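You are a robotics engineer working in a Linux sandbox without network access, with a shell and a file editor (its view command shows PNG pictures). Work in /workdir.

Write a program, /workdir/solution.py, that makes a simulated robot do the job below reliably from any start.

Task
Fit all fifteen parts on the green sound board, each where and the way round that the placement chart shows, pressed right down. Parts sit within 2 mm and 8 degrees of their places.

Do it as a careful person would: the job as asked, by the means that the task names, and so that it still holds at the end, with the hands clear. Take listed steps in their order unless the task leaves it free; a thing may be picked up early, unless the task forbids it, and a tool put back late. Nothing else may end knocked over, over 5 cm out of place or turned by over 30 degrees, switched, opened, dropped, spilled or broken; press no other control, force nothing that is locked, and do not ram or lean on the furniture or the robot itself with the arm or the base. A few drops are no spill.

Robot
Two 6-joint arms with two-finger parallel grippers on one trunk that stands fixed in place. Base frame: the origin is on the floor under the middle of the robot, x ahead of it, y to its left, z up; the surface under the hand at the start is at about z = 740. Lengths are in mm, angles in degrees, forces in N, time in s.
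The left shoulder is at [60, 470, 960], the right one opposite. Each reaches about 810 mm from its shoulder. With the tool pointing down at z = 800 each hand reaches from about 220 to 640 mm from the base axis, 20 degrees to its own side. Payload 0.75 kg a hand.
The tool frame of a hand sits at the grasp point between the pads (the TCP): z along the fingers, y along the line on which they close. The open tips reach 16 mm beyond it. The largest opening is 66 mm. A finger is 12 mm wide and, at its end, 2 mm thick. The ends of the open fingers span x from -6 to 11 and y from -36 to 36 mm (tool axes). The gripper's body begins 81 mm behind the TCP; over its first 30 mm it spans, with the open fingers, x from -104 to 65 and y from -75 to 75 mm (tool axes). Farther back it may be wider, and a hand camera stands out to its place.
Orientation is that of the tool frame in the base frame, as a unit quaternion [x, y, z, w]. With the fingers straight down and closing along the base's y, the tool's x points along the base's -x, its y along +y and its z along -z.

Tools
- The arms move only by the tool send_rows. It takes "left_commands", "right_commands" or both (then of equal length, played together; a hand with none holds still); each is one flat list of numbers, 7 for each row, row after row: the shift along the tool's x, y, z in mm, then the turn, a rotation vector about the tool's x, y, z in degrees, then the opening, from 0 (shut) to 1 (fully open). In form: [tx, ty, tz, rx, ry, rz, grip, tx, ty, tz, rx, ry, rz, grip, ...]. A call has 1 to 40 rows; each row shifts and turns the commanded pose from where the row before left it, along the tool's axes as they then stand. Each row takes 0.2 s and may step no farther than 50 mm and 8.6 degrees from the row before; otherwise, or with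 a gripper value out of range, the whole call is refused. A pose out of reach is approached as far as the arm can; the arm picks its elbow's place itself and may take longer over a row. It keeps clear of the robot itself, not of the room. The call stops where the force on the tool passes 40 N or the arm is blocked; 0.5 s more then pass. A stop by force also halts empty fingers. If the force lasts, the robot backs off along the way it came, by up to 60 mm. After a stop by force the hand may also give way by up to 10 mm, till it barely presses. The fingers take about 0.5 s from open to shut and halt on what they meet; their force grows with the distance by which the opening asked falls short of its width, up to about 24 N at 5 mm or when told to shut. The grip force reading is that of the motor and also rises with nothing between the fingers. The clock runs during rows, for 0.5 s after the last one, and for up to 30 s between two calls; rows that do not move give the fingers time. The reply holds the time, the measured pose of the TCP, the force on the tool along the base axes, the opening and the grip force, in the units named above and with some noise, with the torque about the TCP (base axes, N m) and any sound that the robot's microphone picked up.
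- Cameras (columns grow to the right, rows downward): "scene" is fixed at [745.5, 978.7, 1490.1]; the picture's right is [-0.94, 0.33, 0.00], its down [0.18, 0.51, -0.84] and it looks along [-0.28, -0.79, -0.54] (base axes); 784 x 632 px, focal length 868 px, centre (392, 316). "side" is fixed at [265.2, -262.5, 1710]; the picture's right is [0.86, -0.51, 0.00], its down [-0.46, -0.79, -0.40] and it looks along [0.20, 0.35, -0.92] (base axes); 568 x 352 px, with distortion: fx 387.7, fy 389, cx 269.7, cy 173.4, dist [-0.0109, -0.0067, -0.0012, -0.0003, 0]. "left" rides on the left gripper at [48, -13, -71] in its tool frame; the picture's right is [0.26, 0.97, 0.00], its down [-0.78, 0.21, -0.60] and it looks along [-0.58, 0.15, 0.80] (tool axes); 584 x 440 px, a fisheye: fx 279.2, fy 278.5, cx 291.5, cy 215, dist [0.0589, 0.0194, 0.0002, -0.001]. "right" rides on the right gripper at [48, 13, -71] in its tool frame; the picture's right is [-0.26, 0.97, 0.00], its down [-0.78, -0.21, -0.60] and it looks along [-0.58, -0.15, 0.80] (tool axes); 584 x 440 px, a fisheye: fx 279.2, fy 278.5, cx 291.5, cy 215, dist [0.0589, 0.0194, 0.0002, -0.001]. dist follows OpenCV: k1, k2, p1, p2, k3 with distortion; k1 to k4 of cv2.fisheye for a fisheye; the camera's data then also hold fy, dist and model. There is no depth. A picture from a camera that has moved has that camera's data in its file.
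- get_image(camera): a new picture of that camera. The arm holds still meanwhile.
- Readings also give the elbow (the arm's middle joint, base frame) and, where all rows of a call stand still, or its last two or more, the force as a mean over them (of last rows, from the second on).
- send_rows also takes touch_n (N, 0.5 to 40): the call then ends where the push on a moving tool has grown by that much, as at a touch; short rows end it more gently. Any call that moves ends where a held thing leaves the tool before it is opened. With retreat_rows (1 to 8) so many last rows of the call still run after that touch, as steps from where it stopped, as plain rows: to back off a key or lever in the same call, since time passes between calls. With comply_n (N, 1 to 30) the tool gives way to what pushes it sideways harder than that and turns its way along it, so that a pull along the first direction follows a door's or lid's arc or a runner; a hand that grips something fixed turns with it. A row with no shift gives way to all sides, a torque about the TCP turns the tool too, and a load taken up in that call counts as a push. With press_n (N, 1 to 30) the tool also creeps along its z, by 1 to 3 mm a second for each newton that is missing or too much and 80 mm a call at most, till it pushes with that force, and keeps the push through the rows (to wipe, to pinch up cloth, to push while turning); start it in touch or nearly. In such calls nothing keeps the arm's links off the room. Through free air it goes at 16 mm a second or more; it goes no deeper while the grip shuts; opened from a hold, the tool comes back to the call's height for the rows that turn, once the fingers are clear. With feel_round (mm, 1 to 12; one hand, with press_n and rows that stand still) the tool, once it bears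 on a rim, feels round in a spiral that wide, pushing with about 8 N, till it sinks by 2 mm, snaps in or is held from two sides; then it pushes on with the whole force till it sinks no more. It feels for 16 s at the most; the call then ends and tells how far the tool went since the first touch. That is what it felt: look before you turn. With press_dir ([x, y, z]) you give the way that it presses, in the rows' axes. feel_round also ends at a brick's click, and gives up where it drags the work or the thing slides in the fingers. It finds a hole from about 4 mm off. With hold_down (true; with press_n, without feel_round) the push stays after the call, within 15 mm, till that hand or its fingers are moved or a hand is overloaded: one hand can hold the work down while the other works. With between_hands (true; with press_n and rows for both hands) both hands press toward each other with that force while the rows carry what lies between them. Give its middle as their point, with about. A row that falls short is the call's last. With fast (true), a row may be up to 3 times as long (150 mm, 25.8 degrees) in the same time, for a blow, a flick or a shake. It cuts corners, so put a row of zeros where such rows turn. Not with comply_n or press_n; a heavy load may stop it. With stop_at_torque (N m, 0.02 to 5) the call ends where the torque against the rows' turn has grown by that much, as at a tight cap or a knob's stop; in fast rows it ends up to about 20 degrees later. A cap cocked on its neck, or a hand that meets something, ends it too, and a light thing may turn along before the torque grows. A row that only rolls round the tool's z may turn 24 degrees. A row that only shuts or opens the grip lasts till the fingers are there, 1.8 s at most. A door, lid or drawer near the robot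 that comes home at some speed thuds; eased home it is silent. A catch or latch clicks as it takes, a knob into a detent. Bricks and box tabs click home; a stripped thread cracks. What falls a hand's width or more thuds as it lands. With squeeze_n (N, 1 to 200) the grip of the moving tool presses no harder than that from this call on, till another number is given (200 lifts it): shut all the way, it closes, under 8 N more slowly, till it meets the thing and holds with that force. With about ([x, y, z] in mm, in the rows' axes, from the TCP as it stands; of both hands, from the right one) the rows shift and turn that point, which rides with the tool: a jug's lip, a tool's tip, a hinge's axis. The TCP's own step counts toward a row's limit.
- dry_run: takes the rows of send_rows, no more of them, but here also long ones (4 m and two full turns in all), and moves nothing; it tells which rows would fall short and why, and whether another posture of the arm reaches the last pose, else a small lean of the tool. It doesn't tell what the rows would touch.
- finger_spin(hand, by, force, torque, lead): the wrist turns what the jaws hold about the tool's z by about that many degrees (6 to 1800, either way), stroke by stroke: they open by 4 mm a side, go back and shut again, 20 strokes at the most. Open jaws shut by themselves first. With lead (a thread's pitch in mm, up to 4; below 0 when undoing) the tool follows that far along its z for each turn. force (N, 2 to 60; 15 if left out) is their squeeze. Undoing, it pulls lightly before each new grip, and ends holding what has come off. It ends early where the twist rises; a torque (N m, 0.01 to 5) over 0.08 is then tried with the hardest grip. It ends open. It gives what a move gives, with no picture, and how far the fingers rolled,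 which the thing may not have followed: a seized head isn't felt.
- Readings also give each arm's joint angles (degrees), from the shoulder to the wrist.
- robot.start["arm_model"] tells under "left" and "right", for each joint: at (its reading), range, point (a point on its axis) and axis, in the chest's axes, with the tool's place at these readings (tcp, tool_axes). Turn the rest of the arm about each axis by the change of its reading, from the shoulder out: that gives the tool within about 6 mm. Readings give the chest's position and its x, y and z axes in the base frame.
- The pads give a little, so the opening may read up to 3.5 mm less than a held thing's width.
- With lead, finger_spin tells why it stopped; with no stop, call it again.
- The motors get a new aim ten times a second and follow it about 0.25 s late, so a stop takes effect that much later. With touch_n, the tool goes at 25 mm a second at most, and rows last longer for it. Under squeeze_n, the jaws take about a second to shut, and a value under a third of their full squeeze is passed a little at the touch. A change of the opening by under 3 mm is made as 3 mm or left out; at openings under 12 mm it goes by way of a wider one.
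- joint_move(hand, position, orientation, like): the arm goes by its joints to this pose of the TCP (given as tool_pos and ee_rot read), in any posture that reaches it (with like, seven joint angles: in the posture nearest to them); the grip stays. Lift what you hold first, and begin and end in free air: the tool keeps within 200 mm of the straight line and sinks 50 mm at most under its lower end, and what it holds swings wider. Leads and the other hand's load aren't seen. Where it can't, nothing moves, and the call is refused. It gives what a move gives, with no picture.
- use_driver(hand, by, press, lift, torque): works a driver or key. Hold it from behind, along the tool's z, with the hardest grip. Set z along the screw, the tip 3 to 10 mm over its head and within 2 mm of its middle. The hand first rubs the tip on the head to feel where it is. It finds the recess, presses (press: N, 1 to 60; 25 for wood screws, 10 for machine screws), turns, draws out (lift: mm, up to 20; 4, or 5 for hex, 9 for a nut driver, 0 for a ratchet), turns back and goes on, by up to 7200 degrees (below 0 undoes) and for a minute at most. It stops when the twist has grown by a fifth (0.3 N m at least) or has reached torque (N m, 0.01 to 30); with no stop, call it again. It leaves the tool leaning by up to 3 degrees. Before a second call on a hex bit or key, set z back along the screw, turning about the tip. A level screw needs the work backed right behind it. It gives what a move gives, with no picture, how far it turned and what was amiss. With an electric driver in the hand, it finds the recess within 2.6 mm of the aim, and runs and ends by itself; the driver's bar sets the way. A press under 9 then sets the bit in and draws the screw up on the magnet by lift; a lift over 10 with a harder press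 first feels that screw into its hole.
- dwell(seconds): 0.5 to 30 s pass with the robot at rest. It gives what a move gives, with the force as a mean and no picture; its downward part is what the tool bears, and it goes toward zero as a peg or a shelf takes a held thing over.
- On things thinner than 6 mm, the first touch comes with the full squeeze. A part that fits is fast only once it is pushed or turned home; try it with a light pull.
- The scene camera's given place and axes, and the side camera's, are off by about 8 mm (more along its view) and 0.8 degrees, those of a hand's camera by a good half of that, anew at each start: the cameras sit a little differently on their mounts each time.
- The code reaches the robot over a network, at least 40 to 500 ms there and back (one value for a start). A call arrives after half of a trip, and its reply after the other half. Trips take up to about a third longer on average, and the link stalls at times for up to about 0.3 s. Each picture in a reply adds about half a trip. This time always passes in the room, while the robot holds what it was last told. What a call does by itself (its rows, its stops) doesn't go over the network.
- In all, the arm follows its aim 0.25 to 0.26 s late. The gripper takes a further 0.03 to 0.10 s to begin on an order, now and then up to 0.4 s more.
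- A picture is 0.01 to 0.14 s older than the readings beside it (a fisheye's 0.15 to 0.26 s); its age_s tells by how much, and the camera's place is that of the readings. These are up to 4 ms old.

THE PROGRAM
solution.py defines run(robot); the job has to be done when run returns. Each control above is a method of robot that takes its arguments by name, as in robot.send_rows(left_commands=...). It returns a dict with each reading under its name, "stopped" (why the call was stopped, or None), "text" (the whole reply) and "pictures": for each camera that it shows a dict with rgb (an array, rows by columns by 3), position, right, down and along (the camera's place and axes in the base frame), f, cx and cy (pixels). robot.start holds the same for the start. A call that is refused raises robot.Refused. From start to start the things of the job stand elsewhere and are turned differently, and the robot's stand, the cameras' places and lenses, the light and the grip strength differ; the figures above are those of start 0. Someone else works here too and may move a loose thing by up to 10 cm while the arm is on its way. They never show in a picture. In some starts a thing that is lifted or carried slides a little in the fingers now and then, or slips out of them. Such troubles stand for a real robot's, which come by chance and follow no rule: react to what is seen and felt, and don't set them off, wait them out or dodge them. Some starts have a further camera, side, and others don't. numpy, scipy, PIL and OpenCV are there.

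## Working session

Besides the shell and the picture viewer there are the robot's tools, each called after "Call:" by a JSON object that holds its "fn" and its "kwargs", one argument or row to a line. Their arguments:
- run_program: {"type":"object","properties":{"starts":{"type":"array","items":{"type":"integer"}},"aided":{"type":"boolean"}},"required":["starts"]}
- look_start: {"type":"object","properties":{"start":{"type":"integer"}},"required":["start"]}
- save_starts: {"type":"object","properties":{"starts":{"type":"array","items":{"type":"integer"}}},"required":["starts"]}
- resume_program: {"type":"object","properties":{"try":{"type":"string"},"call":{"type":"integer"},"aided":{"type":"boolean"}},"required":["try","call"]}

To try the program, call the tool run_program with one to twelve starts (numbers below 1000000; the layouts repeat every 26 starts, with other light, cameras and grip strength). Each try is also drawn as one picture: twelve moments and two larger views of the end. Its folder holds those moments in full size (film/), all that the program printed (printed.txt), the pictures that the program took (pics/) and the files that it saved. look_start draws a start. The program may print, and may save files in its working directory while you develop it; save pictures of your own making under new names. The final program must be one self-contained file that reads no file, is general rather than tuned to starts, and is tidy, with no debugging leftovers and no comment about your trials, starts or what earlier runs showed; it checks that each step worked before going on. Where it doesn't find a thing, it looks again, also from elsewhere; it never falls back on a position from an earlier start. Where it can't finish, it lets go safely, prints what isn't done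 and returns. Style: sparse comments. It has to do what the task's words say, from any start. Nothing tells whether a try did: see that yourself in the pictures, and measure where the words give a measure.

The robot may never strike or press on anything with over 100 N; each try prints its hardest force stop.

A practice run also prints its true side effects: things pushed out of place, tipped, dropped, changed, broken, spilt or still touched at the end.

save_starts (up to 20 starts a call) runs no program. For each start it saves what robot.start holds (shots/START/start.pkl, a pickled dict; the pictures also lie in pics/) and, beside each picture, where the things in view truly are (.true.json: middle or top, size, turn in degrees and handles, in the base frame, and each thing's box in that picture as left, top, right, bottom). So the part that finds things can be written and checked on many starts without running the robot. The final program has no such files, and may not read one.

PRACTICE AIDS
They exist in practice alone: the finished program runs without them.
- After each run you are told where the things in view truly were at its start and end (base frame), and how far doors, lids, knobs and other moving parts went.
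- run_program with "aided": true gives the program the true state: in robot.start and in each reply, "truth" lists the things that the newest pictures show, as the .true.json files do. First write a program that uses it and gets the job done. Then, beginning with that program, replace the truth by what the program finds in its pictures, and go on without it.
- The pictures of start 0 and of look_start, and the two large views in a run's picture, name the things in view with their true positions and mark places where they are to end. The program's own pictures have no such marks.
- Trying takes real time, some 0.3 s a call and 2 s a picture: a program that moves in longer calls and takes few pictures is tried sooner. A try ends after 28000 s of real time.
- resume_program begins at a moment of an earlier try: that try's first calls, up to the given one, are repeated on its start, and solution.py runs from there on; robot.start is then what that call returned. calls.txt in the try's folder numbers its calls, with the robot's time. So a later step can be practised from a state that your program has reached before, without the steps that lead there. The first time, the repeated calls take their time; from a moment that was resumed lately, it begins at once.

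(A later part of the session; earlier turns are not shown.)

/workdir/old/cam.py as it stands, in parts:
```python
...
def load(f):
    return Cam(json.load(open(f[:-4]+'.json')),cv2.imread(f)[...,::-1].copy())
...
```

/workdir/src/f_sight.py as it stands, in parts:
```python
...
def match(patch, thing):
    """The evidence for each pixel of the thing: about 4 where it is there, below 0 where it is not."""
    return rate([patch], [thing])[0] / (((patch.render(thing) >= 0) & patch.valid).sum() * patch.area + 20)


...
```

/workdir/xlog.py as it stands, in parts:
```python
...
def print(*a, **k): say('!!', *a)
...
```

Call:
{"fn": "run_program", "kwargs": {
  "starts": [54,58,61,62,63,64,70,71,72,56,59,66],
  "aided": true
}}

```text
start 54: the program ran to its end; ended at 4369 s after 1667 calls; force stops 0; side effects: none; picture: runs/040_start54/film.png
truly, at the start (base frame, mm): buzzer middle [429.0, -76.0, 748.0], turned 91.0 degrees; power jack middle [321.0, -40.0, 745.0], turned -138.0 degrees; relay middle [383.0, 216.0, 748.0], turned -83.0 degrees; terminal block middle [617.0, 286.0, 746.0], turned -168.0 degrees; terminal block middle [567.0, 314.0, 746.0], turned 68.0 degrees; film capacitor middle [340.0, -1.0, 744.0], turned 81.0 degrees; choke coil middle [621.0, -319.0, 747.0], turned 157.0 degrees; volume control middle [519.0, 256.0, 747.0], turned 25.0 degrees; audio transformer middle [499.0, -336.0, 749.0], turned 144.0 degrees; small capacitor middle [580.0, 108.0, 746.0], turned -179.0 degrees; small capacitor middle [639.0, 66.0, 746.0], turned 62.0 degrees; voice module middle [639.0, -218.0, 762.0], turned -90.0 degrees; large capacitor middle [436.0, 306.0, 749.0], turned -62.0 degrees; large capacitor middle [302.0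, -204.0, 749.0], turned -30.0 degrees; amplifier module middle [424.0, -154.0, 747.0], turned 31.0 degrees; pink parts tray middle [522.0, 170.0, 746.0], turned -90.0 degrees
truly, at the end (base frame, mm): buzzer middle [518.0, -54.0, 756.0], turned 90.0 degrees; power jack middle [474.0, 49.0, 757.0], turned -90.0 degrees; relay middle [518.0, 48.0, 758.0], turned 90.0 degrees; terminal block middle [475.0, -23.0, 758.0], turned -90.0 degrees; terminal block middle [475.0, 15.0, 759.0], turned -90.0 degrees; film capacitor middle [480.0, -56.0, 758.0], turned 90.0 degrees; choke coil middle [518.0, 12.0, 759.0], turned 90.0 degrees; volume control middle [480.0, -89.0, 761.0], turned 90.0 degrees; audio transformer middle [562.0, -53.0, 760.0], turned 90.0 degrees; small capacitor middle [518.0, -87.0, 761.0], turned -90.0 degrees; small capacitor middle [518.0, -20.0, 761.0], turned -90.0 degrees; voice module middle [562.0, -88.0, 764.0], turned -90.0 degrees; large capacitor middle [562.0, 17.0, 765.0], turned -90.0 degrees; large capacitor middle [562.0, -17.0, 765.0], turned -90.0 degrees; amplifier module middle [562.0, 51.0, 764.0], turned -90.0 degrees; clear key middle [456.0, 450.0, 755.0], turned -16.0 degrees
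seated 14 steps 42 setbacks 3 113 min

start 58: the program ran to its end; ended at 4003 s after 1724 calls; force stops 0; side effects: none; picture: runs/040_start58/film.png
truly, at the start (base frame, mm): buzzer middle [343.0, 9.0, 749.0], turned -16.0 degrees; power jack middle [335.0, -205.0, 745.0], turned 176.0 degrees; relay middle [384.0, -32.0, 748.0], turned 169.0 degrees; terminal block middle [627.0, -110.0, 746.0], turned 140.0 degrees; terminal block middle [329.0, -29.0, 746.0], turned 5.0 degrees; film capacitor middle [457.0, -421.0, 744.0], turned 144.0 degrees; choke coil middle [599.0, -417.0, 747.0], turned 23.0 degrees; volume control middle [617.0, -212.0, 747.0], turned -169.0 degrees; audio transformer middle [393.0, -251.0, 749.0], turned -103.0 degrees; small capacitor middle [435.0, -111.0, 746.0], turned -72.0 degrees; small capacitor middle [314.0, -164.0, 746.0], turned -3.0 degrees; voice module middle [588.0, -335.0, 762.0], turned -90.0 degrees; large capacitor middle [551.0, 181.0, 749.0], turned -123.0 degrees; large capacitor middle [551.0, -415.0, 749.0], turned -94.0 degrees; amplifier module middle [392.0, -155.0, 747.0], turned 24.0 degrees; white parts tray middle [522.0, -310.0, 746.0], turned -90.0 degrees
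truly, at the end (base frame, mm): buzzer middle [518.0, -154.0, 756.0], turned -90.0 degrees; power jack middle [335.0, -205.0, 745.0], turned 176.0 degrees; relay middle [518.0, -53.0, 759.0], turned 90.0 degrees; terminal block middle [475.0, -86.0, 758.0], turned -90.0 degrees; terminal block middle [475.0, -122.0, 759.0], turned -90.0 degrees; film capacitor middle [457.0, -421.0, 744.0], turned 144.0 degrees; choke coil middle [518.0, -87.0, 759.0], turned -90.0 degrees; volume control middle [617.0, -212.0, 747.0], turned -169.0 degrees; audio transformer middle [562.0, -152.0, 761.0], turned 90.0 degrees; small capacitor middle [518.0, -188.0, 761.0], turned -90.0 degrees; small capacitor middle [518.0, -120.0, 761.0], turned -90.0 degrees; voice module middle [562.0, -188.0, 764.0], turned -90.0 degrees; large capacitor middle [562.0, -83.0, 765.0], turned -90.0 degrees; large capacitor middle [562.0, -117.0, 765.0], turned -90.0 degrees; amplifier module middle [562.0, -50.0, 764.0], turned -90.0 degrees; white parts tray middle [521.0, -310.0, 746.0], turned -90.0 degrees
solution.py:2107: RuntimeWarning: invalid value encountered in arccos
  say(name, 'FIT' if step.last else 'via', step.arm.hand, f'cost {step.cost:.1f} lean {np.degrees(np.arccos(-T[2, 2])):.0f} open {step.opening:.0f} at', (part.centre - s.board[:3, 3]).round(), face(part))
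seated 12 steps 38 setbacks 1 105 min

start 61: the program ran to its end; ended at 3538 s after 1424 calls; force stops 0; side effects: none; picture: runs/040_start61/film.png
truly, at the start (base frame, mm): buzzer middle [485.0, 136.0, 749.0], turned 47.0 degrees; power jack middle [727.0, -270.0, 745.0], turned 6.0 degrees; relay middle [377.0, 10.0, 748.0], turned 45.0 degrees; terminal block middle [538.0, 161.0, 746.0], turned 140.0 degrees; terminal block middle [451.0, -216.0, 746.0], turned 81.0 degrees; film capacitor middle [440.0, -26.0, 744.0], turned 100.0 degrees; choke coil middle [570.0, -444.0, 747.0], turned -26.0 degrees; volume control middle [578.0, 0.0, 748.0], turned 147.0 degrees; audio transformer middle [633.0, -423.0, 749.0], turned -97.0 degrees; small capacitor middle [587.0, -240.0, 746.0], turned 95.0 degrees; small capacitor middle [417.0, -344.0, 746.0], turned -62.0 degrees; voice module middle [638.0, -335.0, 762.0], turned -90.0 degrees; large capacitor middle [434.0, -166.0, 749.0], turned -9.0 degrees; large capacitor middle [695.0, -385.0, 749.0], turned -84.0 degrees; amplifier module middle [385.0, -66.0, 747.0], turned 30.0 degrees; white parts tray middle [572.0, -310.0, 746.0], turned -90.0 degrees
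truly, at the end (base frame, mm): buzzer middle [568.0, -154.0, 756.0], turned 90.0 degrees; power jack middle [524.0, -51.0, 757.0], turned -90.0 degrees; relay middle [568.0, -54.0, 758.0], turned 90.0 degrees; terminal block middle [525.0, -123.0, 758.0], turned -90.0 degrees; terminal block middle [525.0, -86.0, 759.0], turned -90.0 degrees; film capacitor middle [530.0, -156.0, 758.0], turned 90.0 degrees; choke coil middle [568.0, -88.0, 759.0], turned -90.0 degrees; volume control middle [530.0, -189.0, 761.0], turned 90.0 degrees; audio transformer middle [612.0, -153.0, 761.0], turned 90.0 degrees; small capacitor middle [568.0, -187.0, 761.0], turned -90.0 degrees; small capacitor middle [568.0, -121.0, 761.0], turned -90.0 degrees; voice module middle [612.0, -188.0, 764.0], turned -90.0 degrees; large capacitor middle [612.0, -83.0, 766.0], turned -90.0 degrees; large capacitor middle [612.0, -117.0, 765.0], turned -90.0 degrees; amplifier module middle [612.0, -50.0, 764.0], turned -90.0 degrees; clear key middle [506.0, 350.0, 755.0], turned -16.0 degrees
seated 15 steps 29 setbacks 1 91 min

start 62: the program ran to its end; ended at 4005 s after 1676 calls; force stops 0; side effects: none; picture: runs/040_start62/film.png
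truly, at the start (base frame, mm): buzzer middle [393.0, -17.0, 749.0], turned 73.0 degrees; power jack middle [593.0, -150.0, 745.0], turned -88.0 degrees; relay middle [356.0, 280.0, 748.0], turned 145.0 degrees; terminal block middle [644.0, 222.0, 749.0], turned 179.0 degrees; terminal block middle [658.0, -118.0, 746.0], turned -113.0 degrees; film capacitor middle [294.0, -272.0, 744.0], turned 32.0 degrees; choke coil middle [303.0, -150.0, 747.0], turned 175.0 degrees; volume control middle [461.0, 267.0, 747.0], turned -176.0 degrees; audio transformer middle [671.0, -307.0, 749.0], turned -86.0 degrees; small capacitor middle [428.0, 151.0, 746.0], turned -59.0 degrees; small capacitor middle [344.0, -72.0, 746.0], turned -122.0 degrees; voice module middle [592.0, -254.0, 762.0], turned -91.0 degrees; large capacitor middle [337.0, 41.0, 749.0], turned -66.0 degrees; large capacitor middle [625.0, 40.0, 749.0], turned -38.0 degrees; amplifier module middle [621.0, -46.0, 747.0], turned -45.0 degrees; white parts tray middle [527.0, -227.0, 746.0], turned -91.0 degrees
truly, at the end (base frame, mm): buzzer middle [518.0, -55.0, 756.0], turned 90.0 degrees; power jack middle [315.0, 114.0, 745.0], turned 90.0 degrees; relay middle [518.0, 48.0, 758.0], turned 90.0 degrees; terminal block middle [475.0, 14.0, 758.0], turned -90.0 degrees; terminal block middle [475.0, -23.0, 758.0], turned -90.0 degrees; film capacitor middle [480.0, -55.0, 758.0], turned 90.0 degrees; choke coil middle [518.0, 13.0, 759.0], turned -90.0 degrees; volume control middle [480.0, -88.0, 761.0], turned 90.0 degrees; audio transformer middle [562.0, -53.0, 761.0], turned 90.0 degrees; small capacitor middle [518.0, -88.0, 761.0], turned -90.0 degrees; small capacitor middle [518.0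, -21.0, 761.0], turned -90.0 degrees; voice module middle [562.0, -88.0, 764.0], turned -90.0 degrees; large capacitor middle [562.0, -17.0, 765.0], turned -90.0 degrees; large capacitor middle [562.0, 18.0, 765.0], turned -90.0 degrees; amplifier module middle [562.0, 51.0, 764.0], turned -90.0 degrees; pink parts tray middle [554.0, 164.0, 746.0], turned -90.0 degrees
seated 14 steps 41 setbacks 4 105 min

start 63: the program ran to its end; ended at 4145 s after 1748 calls; force stops 0; side effects: none; picture: runs/040_start63/film.png
truly, at the start (base frame, mm): buzzer middle [356.0, -116.0, 749.0], turned -124.0 degrees; power jack middle [491.0, 0.0, 745.0], turned -11.0 degrees; relay middle [507.0, 202.0, 748.0], turned -180.0 degrees; terminal block middle [626.0, -97.0, 746.0], turned -74.0 degrees; terminal block middle [406.0, -250.0, 746.0], turned -138.0 degrees; film capacitor middle [627.0, -223.0, 744.0], turned 96.0 degrees; choke coil middle [365.0, -181.0, 747.0], turned 157.0 degrees; volume control middle [626.0, -29.0, 747.0], turned -5.0 degrees; audio transformer middle [335.0, -267.0, 749.0], turned -129.0 degrees; small capacitor middle [435.0, -52.0, 746.0], turned -161.0 degrees; small capacitor middle [521.0, -244.0, 746.0], turned -146.0 degrees; voice module middle [628.0, -383.0, 762.0], turned -103.0 degrees; large capacitor middle [317.0, 53.0, 749.0], turned -46.0 degrees; large capacitor middle [396.0, -80.0, 749.0], turned -64.0 degrees; amplifier module middle [429.0, -165.0, 747.0], turned -160.0 degrees; pink parts tray middle [522.0, 70.0, 746.0], turned -90.0 degrees
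truly, at the end (base frame, mm): buzzer middle [367.0, -85.0, 749.0], turned -113.0 degrees; power jack middle [491.0, 0.0, 745.0], turned -11.0 degrees; relay middle [518.0, -53.0, 758.0], turned 90.0 degrees; terminal block middle [475.0, -122.0, 758.0], turned -90.0 degrees; terminal block middle [475.0, -87.0, 758.0], turned -90.0 degrees; film capacitor middle [627.0, -223.0, 744.0], turned 96.0 degrees; choke coil middle [518.0, -87.0, 759.0], turned -90.0 degrees; volume control middle [480.0, -189.0, 761.0], turned 90.0 degrees; audio transformer middle [562.0, -152.0, 760.0], turned 90.0 degrees; small capacitor middle [435.0, -52.0, 746.0], turned -161.0 degrees; small capacitor middle [518.0, -120.0, 761.0], turned -90.0 degrees; voice module middle [562.0, -188.0, 764.0], turned -90.0 degrees; large capacitor middle [562.0, -83.0, 765.0], turned -90.0 degrees; large capacitor middle [562.0, -117.0, 765.0], turned -90.0 degrees; amplifier module middle [562.0, -50.0, 765.0], turned -90.0 degrees; pink parts tray middle [522.0, 70.0, 746.0], turned -90.0 degrees
seated 11 steps 30 setbacks 1 115 min

start 64: the program ran to its end; ended at 3346 s after 1468 calls; force stops 0; side effects: none; picture: runs/040_start64/film.png
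truly, at the start (base frame, mm): buzzer middle [579.0, 269.0, 749.0], turned -122.0 degrees; power jack middle [387.0, -6.0, 745.0], turned 90.0 degrees; relay middle [522.0, 300.0, 748.0], turned -137.0 degrees; terminal block middle [642.0, 184.0, 746.0], turned -6.0 degrees; terminal block middle [639.0, 282.0, 746.0], turned 114.0 degrees; film capacitor middle [548.0, -317.0, 744.0], turned 157.0 degrees; choke coil middle [404.0, -242.0, 747.0], turned 15.0 degrees; volume control middle [459.0, 294.0, 747.0], turned -146.0 degrees; audio transformer middle [383.0, -105.0, 749.0], turned -175.0 degrees; small capacitor middle [403.0, 108.0, 746.0], turned -45.0 degrees; small capacitor middle [432.0, 56.0, 746.0], turned 71.0 degrees; voice module middle [597.0, -226.0, 762.0], turned -88.0 degrees; large capacitor middle [637.0, 91.0, 749.0], turned -5.0 degrees; large capacitor middle [647.0, -322.0, 749.0], turned -123.0 degrees; amplifier module middle [617.0, 10.0, 748.0], turned 140.0 degrees; minus key middle [456.0, 400.0, 755.0], turned -109.0 degrees
truly, at the end (base frame, mm): buzzer middle [518.0, -55.0, 756.0], turned -90.0 degrees; power jack middle [474.0, 49.0, 757.0], turned -90.0 degrees; relay middle [518.0, 48.0, 758.0], turned 90.0 degrees; terminal block middle [475.0, -22.0, 758.0], turned -90.0 degrees; terminal block middle [475.0, 15.0, 758.0], turned -90.0 degrees; film capacitor middle [480.0, -56.0, 758.0], turned 90.0 degrees; choke coil middle [518.0, 13.0, 759.0], turned -90.0 degrees; volume control middle [480.0, -88.0, 761.0], turned 90.0 degrees; audio transformer middle [562.0, -53.0, 760.0], turned 90.0 degrees; small capacitor middle [518.0, -88.0, 761.0], turned -90.0 degrees; small capacitor middle [518.0, -21.0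, 761.0], turned -90.0 degrees; voice module middle [562.0, -89.0, 764.0], turned -90.0 degrees; large capacitor middle [562.0, -17.0, 765.0], turned -90.0 degrees; large capacitor middle [562.0, 16.0, 765.0], turned -90.0 degrees; amplifier module middle [562.0, 51.0, 764.0], turned -90.0 degrees; clear key middle [456.0, 450.0, 755.0], turned -16.0 degrees
seated 15 steps 34 setbacks 1 92 min

start 70: the program ran to its end; ended at 4617 s after 1805 calls; force stops 1, the hardest at 40 N; side effects: none; picture: runs/040_start70/film.png
truly, at the start (base frame, mm): buzzer middle [365.0, 11.0, 749.0], turned -167.0 degrees; power jack middle [403.0, -60.0, 745.0], turned 66.0 degrees; relay middle [576.0, 274.0, 748.0], turned -30.0 degrees; terminal block middle [438.0, 303.0, 746.0], turned 62.0 degrees; terminal block middle [384.0, 169.0, 746.0], turned 64.0 degrees; film capacitor middle [587.0, -139.0, 744.0], turned -166.0 degrees; choke coil middle [706.0, -225.0, 747.0], turned -120.0 degrees; volume control middle [262.0, 157.0, 747.0], turned -92.0 degrees; audio transformer middle [647.0, -311.0, 749.0], turned 125.0 degrees; small capacitor middle [395.0, -106.0, 746.0], turned -180.0 degrees; small capacitor middle [472.0, -135.0, 746.0], turned 4.0 degrees; voice module middle [588.0, -235.0, 762.0], turned -90.0 degrees; large capacitor middle [614.0, -57.0, 749.0], turned 0.0 degrees; large capacitor middle [307.0, -41.0, 749.0], turned -77.0 degrees; amplifier module middle [507.0, -319.0, 747.0], turned -44.0 degrees; pink parts tray middle [522.0, 170.0, 746.0], turned -90.0 degrees
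truly, at the end (base frame, mm): buzzer middle [518.0, -54.0, 757.0], turned 90.0 degrees; power jack middle [475.0, 49.0, 757.0], turned -90.0 degrees; relay middle [518.0, 48.0, 758.0], turned 90.0 degrees; terminal block middle [367.0, 15.0, 748.0], turned 74.0 degrees; terminal block middle [475.0, 15.0, 758.0], turned -90.0 degrees; film capacitor middle [587.0, -139.0, 744.0], turned -166.0 degrees; choke coil middle [518.0, 14.0, 759.0], turned 90.0 degrees; volume control middle [262.0, 157.0, 747.0], turned -92.0 degrees; audio transformer middle [562.0, -52.0, 760.0], turned 90.0 degrees; small capacitor middle [518.0, -20.0, 761.0], turned -90.0 degrees; small capacitor middle [518.0, -87.0, 761.0], turned -90.0 degrees; voice module middle [562.0, -89.0, 764.0], turned -90.0 degrees; large capacitor middle [562.0, -18.0, 766.0], turned -90.0 degrees; large capacitor middle [562.0, 17.0, 765.0], turned -90.0 degrees; amplifier module middle [562.0, 52.0, 765.0], turned -90.0 degrees; pink parts tray middle [522.0, 170.0, 746.0], turned -90.0 degrees
seated 12 steps 31 setbacks 0 117 min

start 71: the program ran to its end; ended at 3169 s after 1353 calls; force stops 0; side effects: none; picture: runs/040_start71/film.png
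truly, at the start (base frame, mm): buzzer middle [458.0, -1.0, 748.0], turned -8.0 degrees; power jack middle [334.0, -334.0, 745.0], turned -8.0 degrees; relay middle [332.0, -5.0, 748.0], turned 151.0 degrees; terminal block middle [402.0, 67.0, 746.0], turned 150.0 degrees; terminal block middle [647.0, -118.0, 746.0], turned -111.0 degrees; film capacitor middle [331.0, -82.0, 744.0], turned -132.0 degrees; choke coil middle [419.0, -162.0, 747.0], turned -147.0 degrees; volume control middle [390.0, -113.0, 747.0], turned -24.0 degrees; audio transformer middle [633.0, -64.0, 749.0], turned 97.0 degrees; small capacitor middle [464.0, 195.0, 746.0], turned -45.0 degrees; small capacitor middle [636.0, -225.0, 746.0], turned -6.0 degrees; voice module middle [588.0, -335.0, 762.0], turned -90.0 degrees; large capacitor middle [355.0, -209.0, 749.0], turned 40.0 degrees; large capacitor middle [365.0, -276.0, 749.0], turned -99.0 degrees; amplifier module middle [620.0, -440.0, 747.0], turned 46.0 degrees; pink parts tray middle [527.0, 67.0, 746.0], turned -91.0 degrees
truly, at the end (base frame, mm): buzzer middle [518.0, -154.0, 756.0], turned 90.0 degrees; power jack middle [474.0, -51.0, 757.0], turned -90.0 degrees; relay middle [518.0, -54.0, 758.0], turned 90.0 degrees; terminal block middle [475.0, -87.0, 758.0], turned -90.0 degrees; terminal block middle [475.0, -122.0, 758.0], turned -90.0 degrees; film capacitor middle [480.0, -155.0, 759.0], turned 90.0 degrees; choke coil middle [518.0, -87.0, 759.0], turned -90.0 degrees; volume control middle [480.0, -189.0, 761.0], turned 90.0 degrees; audio transformer middle [562.0, -152.0, 761.0], turned 90.0 degrees; small capacitor middle [518.0, -187.0, 761.0], turned -90.0 degrees; small capacitor middle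 [518.0, -121.0, 761.0], turned -90.0 degrees; voice module middle [562.0, -189.0, 764.0], turned -90.0 degrees; large capacitor middle [562.0, -117.0, 765.0], turned -90.0 degrees; large capacitor middle [562.0, -84.0, 765.0], turned -90.0 degrees; amplifier module middle [562.0, -50.0, 764.0], turned -90.0 degrees; clear key middle [456.0, 350.0, 755.0], turned -16.0 degrees
seated 15 steps 33 setbacks 2 85 min

start 72: the program ran to its end; ended at 3778 s after 1747 calls; force stops 0; side effects: none; picture: runs/040_start72/film.png
truly, at the start (base frame, mm): buzzer middle [640.0, -119.0, 749.0], turned -121.0 degrees; power jack middle [644.0, -290.0, 745.0], turned -19.0 degrees; relay middle [351.0, -96.0, 748.0], turned -155.0 degrees; terminal block middle [494.0, 166.0, 746.0], turned 102.0 degrees; terminal block middle [283.0, -17.0, 746.0], turned -116.0 degrees; film capacitor middle [423.0, -215.0, 744.0], turned -21.0 degrees; choke coil middle [531.0, -241.0, 747.0], turned -41.0 degrees; volume control middle [367.0, -159.0, 747.0], turned 157.0 degrees; audio transformer middle [503.0, -427.0, 749.0], turned -22.0 degrees; small capacitor middle [372.0, 128.0, 746.0], turned -76.0 degrees; small capacitor middle [651.0, -81.0, 746.0], turned 168.0 degrees; voice module middle [588.0, -335.0, 762.0], turned -90.0 degrees; large capacitor middle [376.0, -22.0, 749.0], turned 60.0 degrees; large capacitor middle [658.0, -183.0, 749.0], turned -111.0 degrees; amplifier module middle [346.0, -241.0, 747.0], turned -111.0 degrees; minus key middle [456.0, 300.0, 755.0], turned -109.0 degrees
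truly, at the end (base frame, mm): buzzer middle [518.0, -154.0, 757.0], turned -90.0 degrees; power jack middle [475.0, -51.0, 757.0], turned -90.0 degrees; relay middle [518.0, -53.0, 758.0], turned 90.0 degrees; terminal block middle [475.0, -86.0, 758.0], turned -90.0 degrees; terminal block middle [475.0, -123.0, 758.0], turned -90.0 degrees; film capacitor middle [480.0, -156.0, 758.0], turned 90.0 degrees; choke coil middle [518.0, -87.0, 759.0], turned -90.0 degrees; volume control middle [480.0, -188.0, 761.0], turned 90.0 degrees; audio transformer middle [562.0, -152.0, 760.0], turned 90.0 degrees; small capacitor middle [518.0, -120.0, 761.0], turned -90.0 degrees; small capacitor middle [518.0, -188.0, 761.0], turned -90.0 degrees; voice module middle [562.0, -188.0, 764.0], turned -90.0 degrees; large capacitor middle [562.0, -83.0, 765.0], turned -90.0 degrees; large capacitor middle [562.0, -117.0, 765.0], turned -90.0 degrees; amplifier module middle [562.0, -49.0, 764.0], turned -90.0 degrees; clear key middle [456.0, 350.0, 755.0], turned -16.0 degrees
seated 15 steps 34 setbacks 2 102 min

start 56: the program ran to its end; ended at 3772 s after 1597 calls; force stops 0; side effects: none; picture: runs/040_start56/film.png
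truly, at the start (base frame, mm): buzzer middle [481.0, 184.0, 749.0], turned -18.0 degrees; power jack middle [438.0, -81.0, 750.0], turned 174.0 degrees; relay middle [378.0, -184.0, 748.0], turned 178.0 degrees; terminal block middle [304.0, -128.0, 746.0], turned 88.0 degrees; terminal block middle [633.0, -29.0, 746.0], turned -168.0 degrees; film capacitor middle [524.0, -240.0, 744.0], turned 142.0 degrees; choke coil middle [347.0, -246.0, 747.0], turned -163.0 degrees; volume control middle [378.0, -87.0, 747.0], turned -23.0 degrees; audio transformer middle [597.0, -421.0, 749.0], turned -3.0 degrees; small capacitor middle [429.0, -19.0, 746.0], turned 21.0 degrees; small capacitor middle [618.0, -215.0, 746.0], turned 57.0 degrees; voice module middle [588.0, -335.0, 762.0], turned -90.0 degrees; large capacitor middle [407.0, 162.0, 749.0], turned -40.0 degrees; large capacitor middle [371.0, -133.0, 749.0], turned -21.0 degrees; amplifier module middle [320.0, -356.0, 747.0], turned -3.0 degrees; white parts tray middle [522.0, -310.0, 746.0], turned -90.0 degrees
truly, at the end (base frame, mm): buzzer middle [518.0, -154.0, 756.0], turned -90.0 degrees; power jack middle [474.0, -51.0, 757.0], turned -90.0 degrees; relay middle [518.0, -53.0, 759.0], turned 90.0 degrees; terminal block middle [475.0, -123.0, 758.0], turned -90.0 degrees; terminal block middle [475.0, -86.0, 758.0], turned -90.0 degrees; film capacitor middle [480.0, -156.0, 758.0], turned 90.0 degrees; choke coil middle [518.0, -87.0, 759.0], turned -90.0 degrees; volume control middle [480.0, -188.0, 762.0], turned 90.0 degrees; audio transformer middle [562.0, -153.0, 761.0], turned 90.0 degrees; small capacitor middle [518.0, -121.0, 761.0], turned -90.0 degrees; small capacitor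 middle [518.0, -187.0, 761.0], turned -90.0 degrees; voice module middle [562.0, -188.0, 764.0], turned -90.0 degrees; large capacitor middle [562.0, -117.0, 765.0], turned -90.0 degrees; large capacitor middle [562.0, -84.0, 765.0], turned -90.0 degrees; amplifier module middle [562.0, -49.0, 764.0], turned -90.0 degrees; clear key middle [456.0, 350.0, 755.0], turned -16.0 degrees
seated 14 steps 37 setbacks 2 100 min

start 59: the program ran to its end; ended at 3312 s after 1348 calls; force stops 0; side effects: none; picture: runs/040_start59/film.png
truly, at the start (base frame, mm): buzzer middle [404.0, -99.0, 749.0], turned -90.0 degrees; power jack middle [654.0, -258.0, 745.0], turned 71.0 degrees; relay middle [622.0, 178.0, 748.0], turned -47.0 degrees; terminal block middle [300.0, 8.0, 746.0], turned -110.0 degrees; terminal block middle [537.0, -4.0, 749.0], turned -161.0 degrees; film capacitor middle [649.0, -66.0, 744.0], turned -6.0 degrees; choke coil middle [353.0, -91.0, 747.0], turned -162.0 degrees; volume control middle [404.0, -57.0, 747.0], turned 141.0 degrees; audio transformer middle [348.0, -1.0, 749.0], turned -98.0 degrees; small capacitor middle [380.0, 143.0, 746.0], turned -125.0 degrees; small capacitor middle [390.0, -163.0, 746.0], turned 24.0 degrees; voice module middle [627.0, -320.0, 762.0], turned -85.0 degrees; large capacitor middle [396.0, -259.0, 749.0], turned 164.0 degrees; large capacitor middle [408.0, -402.0, 749.0], turned 68.0 degrees; amplifier module middle [564.0, -405.0, 747.0], turned -56.0 degrees; white parts tray middle [559.0, -301.0, 746.0], turned -85.0 degrees
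truly, at the end (base frame, mm): buzzer middle [518.0, -154.0, 756.0], turned -90.0 degrees; power jack middle [475.0, -51.0, 757.0], turned -90.0 degrees; relay middle [518.0, -53.0, 758.0], turned 90.0 degrees; terminal block middle [475.0, -86.0, 758.0], turned -90.0 degrees; terminal block middle [475.0, -122.0, 758.0], turned -90.0 degrees; film capacitor middle [480.0, -156.0, 758.0], turned 90.0 degrees; choke coil middle [518.0, -86.0, 759.0], turned 90.0 degrees; volume control middle [480.0, -188.0, 761.0], turned 90.0 degrees; audio transformer middle [562.0, -152.0, 760.0], turned 90.0 degrees; small capacitor middle [518.0, -188.0, 761.0], turned -90.0 degrees; small capacitor middle [518.0, -121.0, 761.0], turned -90.0 degrees; voice module middle [562.0, -188.0, 764.0], turned -90.0 degrees; large capacitor middle [562.0, -83.0, 765.0], turned -90.0 degrees; large capacitor middle [562.0, -117.0, 765.0], turned -90.0 degrees; amplifier module middle [562.0, -49.0, 764.0], turned -90.0 degrees; clear key middle [456.0, 350.0, 755.0], turned -16.0 degrees
seated 15 steps 33 setbacks 1 90 min

start 66: the program ran to its end; ended at 4162 s after 1569 calls; force stops 0; side effects: none; picture: runs/040_start66/film.png
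truly, at the start (base frame, mm): buzzer middle [361.0, 92.0, 749.0], turned -138.0 degrees; power jack middle [483.0, -147.0, 745.0], turned 44.0 degrees; relay middle [599.0, 99.0, 748.0], turned 137.0 degrees; terminal block middle [314.0, 62.0, 746.0], turned -75.0 degrees; terminal block middle [364.0, 51.0, 746.0], turned 144.0 degrees; film capacitor middle [425.0, -145.0, 744.0], turned 76.0 degrees; choke coil middle [372.0, -141.0, 747.0], turned -122.0 degrees; volume control middle [451.0, -21.0, 747.0], turned 80.0 degrees; audio transformer middle [424.0, -273.0, 749.0], turned 93.0 degrees; small capacitor middle [426.0, 122.0, 746.0], turned -10.0 degrees; small capacitor middle [564.0, -144.0, 747.0], turned -125.0 degrees; voice module middle [638.0, -235.0, 762.0], turned -90.0 degrees; large capacitor middle [357.0, 153.0, 749.0], turned 39.0 degrees; large capacitor middle [672.0, -203.0, 749.0], turned 1.0 degrees; amplifier module middle [545.0, -318.0, 747.0], turned 123.0 degrees; minus key middle [506.0, 400.0, 755.0], turned -109.0 degrees
truly, at the end (base frame, mm): buzzer middle [568.0, -54.0, 756.0], turned -90.0 degrees; power jack middle [524.0, 49.0, 757.0], turned 90.0 degrees; relay middle [568.0, 47.0, 758.0], turned -90.0 degrees; terminal block middle [525.0, 15.0, 758.0], turned -90.0 degrees; terminal block middle [525.0, -23.0, 758.0], turned -90.0 degrees; film capacitor middle [425.0, -145.0, 744.0], turned 76.0 degrees; choke coil middle [568.0, 13.0, 759.0], turned 90.0 degrees; volume control middle [451.0, -21.0, 747.0], turned 80.0 degrees; audio transformer middle [612.0, -52.0, 760.0], turned 90.0 degrees; small capacitor middle [361.0, -34.0, 747.0], turned -166.0 degrees; small capacitor middle [568.0, -87.0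, 761.0], turned -90.0 degrees; voice module middle [612.0, -88.0, 764.0], turned -90.0 degrees; large capacitor middle [612.0, 17.0, 765.0], turned -90.0 degrees; large capacitor middle [612.0, -17.0, 765.0], turned -90.0 degrees; amplifier module middle [612.0, 51.0, 764.0], turned -90.0 degrees; white parts tray middle [571.0, -211.0, 746.0], turned -90.0 degrees
seated 12 steps 44 setbacks 2 107 min
```

```bash
cd /workdir; cat > t_sum.py <<'EOF'
import sys,re
for run in sys.argv[1:]:
    print('==',run);cur=''
    for l in open(f'/workdir/runs/{run}/log.txt'):
        m=re.match(r'\[(\d+) (\d+)m\] (.*)',l)
        if not m: continue
        n,t,s=m.groups();w=s.split()
        if not w: continue
        if len(w)>1 and w[1] in('FIT','via'): cur+=f' {w[0]}{"F" if w[1]=="FIT" else "v"}'+(f'@{n}' if w[1]=='FIT' else '')
        elif w[0] in('push','PRESS'):
            d=re.findall(r'(-?\d+\.\d) F',s);cur+=('P' if w[0]=='PRESS' else '')+('+' if w[1]=='SNAP' else f'[{d[0] if d else ""}]')
        elif w[0]=='caught': cur+='c' if w[1]=='True' else 'u'
        elif w[0]=='FORCED': cur+='<'+w[1][:4]+'>'
        elif w[0]=='confirm' and w[1]=='False': cur+='?'
        elif w[0]=='survey': cur+=f' S{t}m'+re.match(r'survey (\{.*?\})',s).group(1).replace("'",'')
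        elif w[0] in('!!','heard','short','stands','LOGBUG','stopped'): cur+=f' ({n}: {s[:62].strip("! ")})'
    print(cur)
EOF
python t_sum.py $(ls runs | grep ^040)
```

```text
== 040_start54
 S24m{jack: 1} S27m{jack: 1} BZ1F@180<part>[3.9]u (227: the right arm stopped: stopped in row 10 (right hand): the) S43m{} BZ1v BZ1F@299? BZ1F@308+ T1F@350+ C1v C1v C1F@451+ U1v U1v U1F@547 (557: the fingers missed the amplifier) S57m{} C2v C2v C2F@619+ U2F@687? U2F@695+ L1v L1v L1F@797? L1F@806+ K1v K1F@868+ C3v C3F@940+ C4v C4F@1003? C4F@1012+ J2v J2v J2v J2F@1136+ J1F@1179<part>+ J3v J3v J3v J3F@1294? J3F@1303+ C5v C5F@1377+ VR1v VR1F@1446+ S104m{} U1F@1515<part>+ (1569: stands J2 False) S108m{terminal: 1} S112m{terminal: 1} (1667: Not fitted: J2 (terminal))
== 040_start56
 S24m{} J2v J2v J2v J2F@241 (250: the terminal is no longer where it was) S38m{} J2v J2F@300+ J3v J3v J3v J3F@427+ BZ1v BZ1F@498+ T1v T1F@568+ L1F@609[6.2]P+ C1F@683 (709: the large cap cannot be fitted as it is held: laying it asi) C1v C1F@752 (778: the large cap cannot be fitted as it is held: laying it asi) C1v C1v C1F@849+ U1v U1v U1F@966+ C2F@1021+ U2F@1069? U2F@1077+ K1F@1128<part>+ C3F@1172+ C4v C4F@1241<part>[3.0]u+ J1v J1F@1346+ C5v C5F@1424? C5F@1433+ VR1F@1485+ (1538: stands J2 False) S96m{terminal: 1} S98m{terminal: 1} (1597: Not fitted: J2 (terminal))
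== 040_start58
 S25m{} T1F@151<part>[5.1]P+ L1F@207<part>+ J2v J2v J2v J2F@330<part>+ J3v J3v J3v J3F@455<part>[2.6]u[2.5][0.2][3.6]u[2.8]u[2.8]u[3.2]u[4.0]u[2.8]u[2.5]u[2.6]u (760: the terminal cannot be fitted as it is held: laying it asid) J3F@774+ C1F@827 (854: the large cap cannot be fitted as it is held: laying it asi) (854: there is no place to rest the large cap) S68m{} C1v C1F@916? C1F@925+ U1v U1v U1v U1F@1050+ C2v C2v C2F@1162+ U2F@1213? U2F@1221+ K1v K1F@1293+ C3v C3F@1362+ BZ1F@1409<part>[4.4]u (1454: the buzzer cannot be fitted as it is held: laying it aside) BZ1F@1473+ C4v C4F@1567? C4v C4v? C4v C4v C4F@1663? C4F@1672+ (1724: stopped early)
== 040_start59
 S28m{buzzer: 1} S33m{} T1F@187+ L1v L1F@255+ BZ1v BZ1F@323+ C1F@361+ U1v U1v U1F@475+ C2F@515+ U2F@562? U2F@570+ K1v K1F@642+ C3F@681+ C4v C4F@742+ J2v J2v J2F@832<part>+ J1v? J1v J1F@906? J1v J1F@942[3.7]u+ J3v J3v J3v J3F@1105<part>[4.1]u+ C5v C5F@1212+ VR1v VR1F@1290+ (1348: All fifteen parts are fitted.)
== 040_start61
 S24m{voice module: 1} S29m{} BZ1v BZ1F@193+ J1F@249+ C1v C1v C1F@344+ T1F@389[-1.1]+ C2v C2F@495[-1.5][-1.5][-1.7]+ K1F@653+ U1v U1v U1F@741[-0.1]+ U2F@813? U2F@821+ L1F@872+ C3F@932[0.9]+ C4v C4F@1041+ J2v J2v J2F@1132+ J3v J3v J3F@1232+ C5v C5F@1303+ VR1v VR1F@1372+ (1424: All fifteen parts are fitted.)
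== 040_start62
 S23m{transformer: 1} S27m{film cap: 1} C1v C1v C1v C1F@258+ C2v C2v C2F@369<put> (389: forced: laying it aside) (389: forced no place) S48m{} C2F@434+ T1F@488+ L1F@541+ K1F@582<put> (601: forced: laying it aside) (601: forced no place) S57m{} K1F@634+ U1v U1v U1v U1F@754 (770: the fingers missed the amplifier) S65m{} U1F@796+ C3v C3F@876+ BZ1F@925+ C4v C4F@994+ J2v J2v J2v J2F@1158? J2F@1167+ J1v J1F@1231+ J3v J3v J3v J3F@1372? J3F@1381+ C5F@1419+ VR1v VR1F@1487+ S98m{} U2F@1549? U2F@1557+<jack> (1613: stands J1 False) J1v (1629: the fingers did not get down round the jack) S104m{} J1v (1659: heard ['heard: pop']) (1676: stopped early)
== 040_start63
 S35m{transformer: 1, buzzer: 1} S43m{} VR1v (264: out of the right arm's reach: laying it aside) VR1F@277+ T1v T1F@346+ L1F@393+ J2v J2v J2F@476? J2F@487+ J3v J3v J3v J3F@621+ C1F@662 (679: the large cap cannot be fitted as it is held: laying it asi) C1v C1F@710[-0.6]+ U1v U1v U1v U1F@852[0.0]+ C2v C2F@940+ U2F@977? U2F@985<part>[4.0]u[3.3]u[1.2][3.1]u[4.3]P+ K1v K1F@1202+ C3v (1255: the fingers did not get down round the small cap) S93m{} C3v C3F@1297+ BZ1F@1338<part>[2.9]u[2.9]u[3.0]u[2.7]u[3.0]u[3.0]u[3.1]u[4.2]u[0.0][2.8]u[4.4]u[0.2] (1733: the pins of BZ1 did not find their holes: laying it aside) (1748: stopped early)
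== 040_start64
 S26m{} U1v? U1v U1v U1v U1F@266+ T1F@322<part>+ BZ1F@365 (383: the buzzer cannot be fitted as it is held: laying it aside) BZ1F@405+ L1F@456+ C1v C1v? C1v C1F@563[-1.2][-0.1][-0.1]+ C2v C2F@725+ U2F@782? U2F@790+ K1v K1F@860+ C3F@902+ C4v C4F@977+ J2v J2v J2F@1080+ J1F@1130+ J3v J3v J3v J3F@1278+ C5v C5F@1348+ VR1v VR1F@1412+ (1468: All fifteen parts are fitted.)
== 040_start66
 S23m{voice module: 1} S27m{} T1F@172+ C1v C1v C1F@264? C1F@272+ C2v (329: out of the right arm's reach: laying it aside) C2v C2v? C2v C2F@393+ L1v L1F@468+ BZ1F@524 (534: the fingers did not get down round the buzzer) S57m{} BZ1v BZ1F@599<part>[5.1]P+ U1v (677: the fingers missed the amplifier) S63m{} U1v? U1v U1v U1F@752+ U2F@803? U2F@812+ K1v K1F@890<part> (912: the relay cannot be fitted as it is held: laying it aside) K1F@930[5.5] K1F@997+ C3v C3v C3v C3F@1108 (1137: the small cap cannot be fitted as it is held: laying it asi) C3v C3v C3F@1197? C3v C3v? C4F@1242+ J2v J2v J2F@1342+ J1v J1F@1408+ J3v J3v J3F@1517+ (1569: stopped early)
== 040_start70
 S28m{large cap: 1} (180: the left arm stopped: stopped in row 18 (left hand): the fo) S40m{volume: 1} L1v L1F@249+ K1F@290[-3.5]+ T1v T1F@404+ C1v C1F@476+ U1v U1v U1F@574+ C2v C2v? C2v C2v C2F@704+ U2F@765? U2F@773+ C3v C3F@839+ BZ1F@882 (901: the buzzer cannot be fitted as it is held: laying it aside) BZ1F@919+ C4v C4F@993[10.5]u[5.7]P+ J2v J2v J2F@1164+ J1F@1214<part>[3.3]u[3.3]u[3.9]u+ J3v J3v J3v J3F@1419<part>[3.1]u[2.7]u[-0.1][3.4]u[-0.1][-0.2][-0.5][-0.5][3.3]u[2.5]u[3.0]u[-1.0] (1785: the pins of J3 did not find their holes: laying it aside) (1805: stopped early)
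== 040_start71
 S24m{} BZ1v BZ1F@175+ T1v T1F@248<part>[2.8]u[-1.5]+ L1v L1F@372+ C1F@432+ U1v U1v U1F@521<part>+ C2v C2F@588? C2F@596+ U2F@654? U2F@662+ K1v K1F@732+ C3F@776+ C4v C4F@850+ J2v J2v J2F@946+ J1v J1F@1018+ J3v J3v (1106: the terminal is no longer where it was) S76m{} J3v J3v J3F@1187+ C5v C5F@1250+ VR1F@1291<part>+ (1353: All fifteen parts are fitted.)
== 040_start72
 S23m{} T1F@149<part>+ L1v L1F@211? L1F@219<put> (237: forced: laying it aside) (237: forced no place) S38m{} L1F@271+ J1v J1F@333<part>[2.8][2.9]u[2.8]u[3.1]u[3.0]u[0.2][3.2]u[2.7]u[0.1][3.5]u[2.9]u[3.1]u (687: the pins of J1 did not find their holes: laying it aside) J1F@710+ C1v C1F@770+ U1v U1v U1F@854+ C2v C2F@935? C2F@944+ U2F@984? U2F@992+ K1F@1035+ C3v C3F@1102+ BZ1F@1143[1.8][1.0][1.0] (1309: the buzzer cannot be fitted as it is held: laying it aside) BZ1F@1320+ C4v C4F@1396? C4F@1404+ J2v J2v J2F@1506[-0.3]+ J3v J3v J3F@1613+ C5F@1653+ VR1F@1692+ (1747: All fifteen parts are fitted.)
```

```bash
cd /workdir && cat > t_l.sh <<'EOF'
#!/bin/bash
# t_l.sh RUN from to
awk -v a=$2 -v b=$3 '{n=substr($1,2)+0} n>=a && n<=b' /workdir/runs/$1/log.txt | cut -c1-${4:-200}
EOF
chmod +x t_l.sh; ./t_l.sh 040_start54 214 262 260; echo; ./t_l.sh 040_start54 547 558; ./t_l.sh 040_start54 1565 1640; echo; ./t_l.sh 040_start70 140 215 330; python - <<'EOF'
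import json,glob
for s in (62,66):
    f=sorted(glob.glob(f'/workdir/runs/040_start{s}/pics/*scene.json'))
    print(s,f and int(abs(json.load(open(f[0]))['position'][0])*10)%4)
EOF
```

```text
[224 36m]  push no 1.0 0.9 0.9 0.8 0.7 0.8 0.7 0.7 (2)0.9 (4)1.1 (-2)3.9 F 8.5 xy [-0.6  0.5] q2 46
[225 36m]  caught False
[227 36m] !! the right arm stopped: stopped in row 10 (right hand): the held thing left the tool; the commanded pose is now the measured one
[251 39m] inspect [ 121. -195.    8.] ('voice module', 'tilt 0 roll -176 yaw 1') (15540, 9279, 'voice module', 3) [0.8, 2.3, 2.6]
[262 41m] inspect [161. 326.  -8.] ('volume', 'tilt 79 roll 78 yaw 176') (11294, 286, 'volume', 5) [-1.7, 1.7, 2.2]

[547 55m] U1 FIT left cost 0.4 lean 45 open 21 at [-162.   97.   -2.] tilt 90 roll -90 yaw 45
[549 56m]  confirm True [ 0.4  1.3  0.   0.  -0.  -1.7] 4.0
[555 56m]  lower [ 0.5 -0.4 -0. ]
[557 56m] !! the fingers missed the amplifier
[1567 106m]  atlas [-0.7 -1.7 -0.1 -0.1  0.   0.1]
[1569 106m]  atlas [-0.4  0.2 -0.2  0.  -0.1  0. ]
[1569 107m]  stands J2 False
[1575 107m] inspect [-48.  33.   5.] None None [4.1]
[1598 108m] inspect [-45.  34.   6.] None None [4.1]
[1598 108m] survey {'terminal': 1} 3 []
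[1623 110m] inspect [157. -80.  -8.] None None [4.1]
[1630 110m] inspect [147. 202.  -8.] None None [4.1]
[1636 111m] inspect [147. 260.  -8.] None None [4.1]

[161 27m] inspect [122. 216.  -8.] None None [4.5, 2.4, 4.1]
[161 28m] survey {'large cap': 1} 3 [[-216.0, -16.0], [122.0, 216.0], [122.0, 196.0], [-68.0, -234.0]]
[180 31m] !! the left arm stopped: stopped in row 18 (left hand): the force on the tool passed its limit at 40 N (the readings are from after the stop); the commanded pose is now the measured one
[192 33m] inspect [178. 250.  -8.] None None [4.9, 4.1, 5.2]
[202 35m] inspect [220. 238.  -8.] None (-5223, -5223, 'volume', 5) [-3.1, -3.1, -3.1]
[208 35m] inspect [234. 276.  -8.] None None [-3.1, -3.1, -3.1]
[214 36m] inspect [274. 308.  -8.] None None [-3.1, -3.1, -3.1]
62 0
66 0
```

```bash
cd /workdir && ./t_l.sh 040_start66 1108 1245 170 | grep -v -E "atlas|lower"; echo; ./t_l.sh 040_start66 1340 1410 170 | grep -v -E "atlas|lower"; echo; ./t_l.sh 040_start62 754 771;  ./t_l.sh 040_start66 660 678; cat t_v.py | head -12 | cut -c1-200
```

```text
[1108 85m] C3 FIT right cost 5.4 lean 39 open 20 at [-209.  -16.   -7.] tilt 90 roll -0 yaw -75
[1111 85m]  confirm True [-1.8  1.1  0.   0.  -0.   0.8] 2.8
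[1130 86m]  picked width 11.5 13.0 off [-0.2  1.   0.3  0.2 -0.1 -0.1]
[1137 86m]  show [-0.4  0.1 -0.2  8.8 -0.7 -8.9]
[1137 86m] !! the small cap cannot be fitted as it is held: laying it aside
[1150 87m] C3 via left cost 7.0 lean 45 open 20 at [-208.  -15.   -7.] tilt 90 roll -12 yaw -90
[1153 87m]  confirm True [ 1.1  0.9  0.  -0.   0.  -1.3] 5.6
[1161 87m]  picked width 11.5 13.0 off [-0.2  0.7  0.1 -0.6 -0.4 -0. ]
[1174 88m] C3 via left cost 7.5 lean 45 open 20 at [-207.  -21.   -0.] tilt 180 roll -90 yaw -90
[1176 88m]  confirm True [ 0.9 -1.9  0.   0.   0.   5.9] 4.1
[1185 88m]  picked width 11.5 13.0 off [-0.  -0.7 -0.4  0.4  0.7  0.5]
[1197 89m] C3 FIT right cost 5.4 lean 39 open 20 at [-209.  -18.   -7.] tilt 90 roll -0 yaw -75
[1206 90m] inspect [-211.  -17.   -7.] ('small cap', 'tilt 90 roll -21 yaw -75') (20186, 3450, 'small cap', 3) [4.9, 3.0, 4.4]
[1206 90m]  confirm False [0. 0. 0. 0. 0. 0.] 2.6
[1206 90m] C3 via right cost 13.5 lean 12 open 18 at [  -7. -124.   -6.] tilt 90 roll -15 yaw -35
[1208 91m]  confirm True [ 0.9 -0.3  0.  -0.  -0.   0.8] 4.0
[1217 91m]  picked width 11.2 13.0 off [ 0.2 -0.2  0.1 -0.2  0.2 -0. ]
[1232 91m] C3 via left cost 9.5 lean 52 open 20 at [-287.  -36.   -6.] tilt 90 roll -15 yaw -105
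[1242 92m] inspect [-285.  -34.   -6.] ('small cap', 'tilt 90 roll -8 yaw -105') (21914, 2382, 'small cap', 3) [5.8, 5.2, 2.7]
[1242 92m]  confirm False [0. 0. 0. 0. 0. 0.] 5.4
[1242 93m] C4 FIT right cost 0.4 lean 45 open 20 at [-285.  -35.   -7.] tilt 90 roll -8 yaw -105
[1244 93m]  confirm True [-0.6  0.5  0.   0.  -0.   0.8] 2.8

[1342 97m] J2 FIT left cost 0.3 lean 45 open 23 at [-180.  147.   -8.] tilt 90 roll -0 yaw 45
[1344 98m]  confirm True [-1.2  1.5  0.   0.  -0.  -0.2] 3.7
[1354 98m]  picked width 14.8 15.9 off [ 0.1  0.6  0.5 -0.1 -0.3  0.4]
[1361 98m]  show [-0.9 -0.  -0.1  1.1 -0.1  0.4]
[1380 100m]  push SNAP 0.4 1.2 1.5 1.6 1.9 2.2 3.5 3.7 7.3 F 7.5 xy [-0.   0.5] q2 59
[1382 100m] J1 via right cost 2.8 lean 20 open 23 at [ -87. -129.   -9.] tilt 90 roll 90 yaw -72
[1385 100m]  confirm True [-0.7 -0.7  0.  -0.  -0.   0.6] 5.8
[1395 100m]  picked width 14.8 16.4 off [ 0.1 -0.6 -0.1 -0.1  0.1 -0.2]
[1408 101m] J1 FIT left cost 0.3 lean 52 open 23 at [-290.   29.   -9.] tilt 90 roll 90 yaw 60

[754 62m] U1 FIT left cost 0.5 lean 45 open 21 at [-169.   77.   -2.] tilt 90 roll -90 yaw 45
[756 62m]  confirm True [ 0.1 -0.5  0.   0.   0.  -1. ] 4.3
[768 62m]  lower [0.9 0.4 0.2]
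[770 62m] !! the fingers missed the amplifier
[664 61m]  PRESS SNAP -4.4 -4.3 -4.3 -4.3 -3.3 -3.4 -3.3 -0.1 F 8.5 xy [-1.8 -0.8] q2 59
[665 61m] U1 via right cost 15.0 lean 30 open 39 at [ -22. -300.   -7.] tilt 105 roll 180 yaw 32
[667 61m]  confirm True [ 0.7 -0.3  0.  -0.  -0.  -0.7] 4.6
[675 62m]  lower [ 0.3  0.4 -0.7]
[677 62m] !! the fingers missed the amplifier
exec(open('/workdir/dev.py').read())
# t_v.py RUN:n0-n1:x,y,z[:r] ... zoomed views (board-relative place)
ims=[]
for a in sys.argv[1:]:
    p=a.split(':');L=Log(p[0]);n0,n1=map(int,p[1].split('-'));place=L.board[:3,3]+np.array(eval(p[2]));r=float(p[3]) if len(p)>3 else 28
    for n in L.V:
        if n0<=n<=n1:
            v=L.view(n);im=zoom(v,place,r,240,[.02,0,1]);im=((np.clip(im*v.gains*1.1,0,255)/255)**.8*255).astype(np.uint8).copy()
            cv2.putText(im,str(n),(2,12),0,.45,(255,255,0),1);ims.append(im)
save(tile(ims,6))
```

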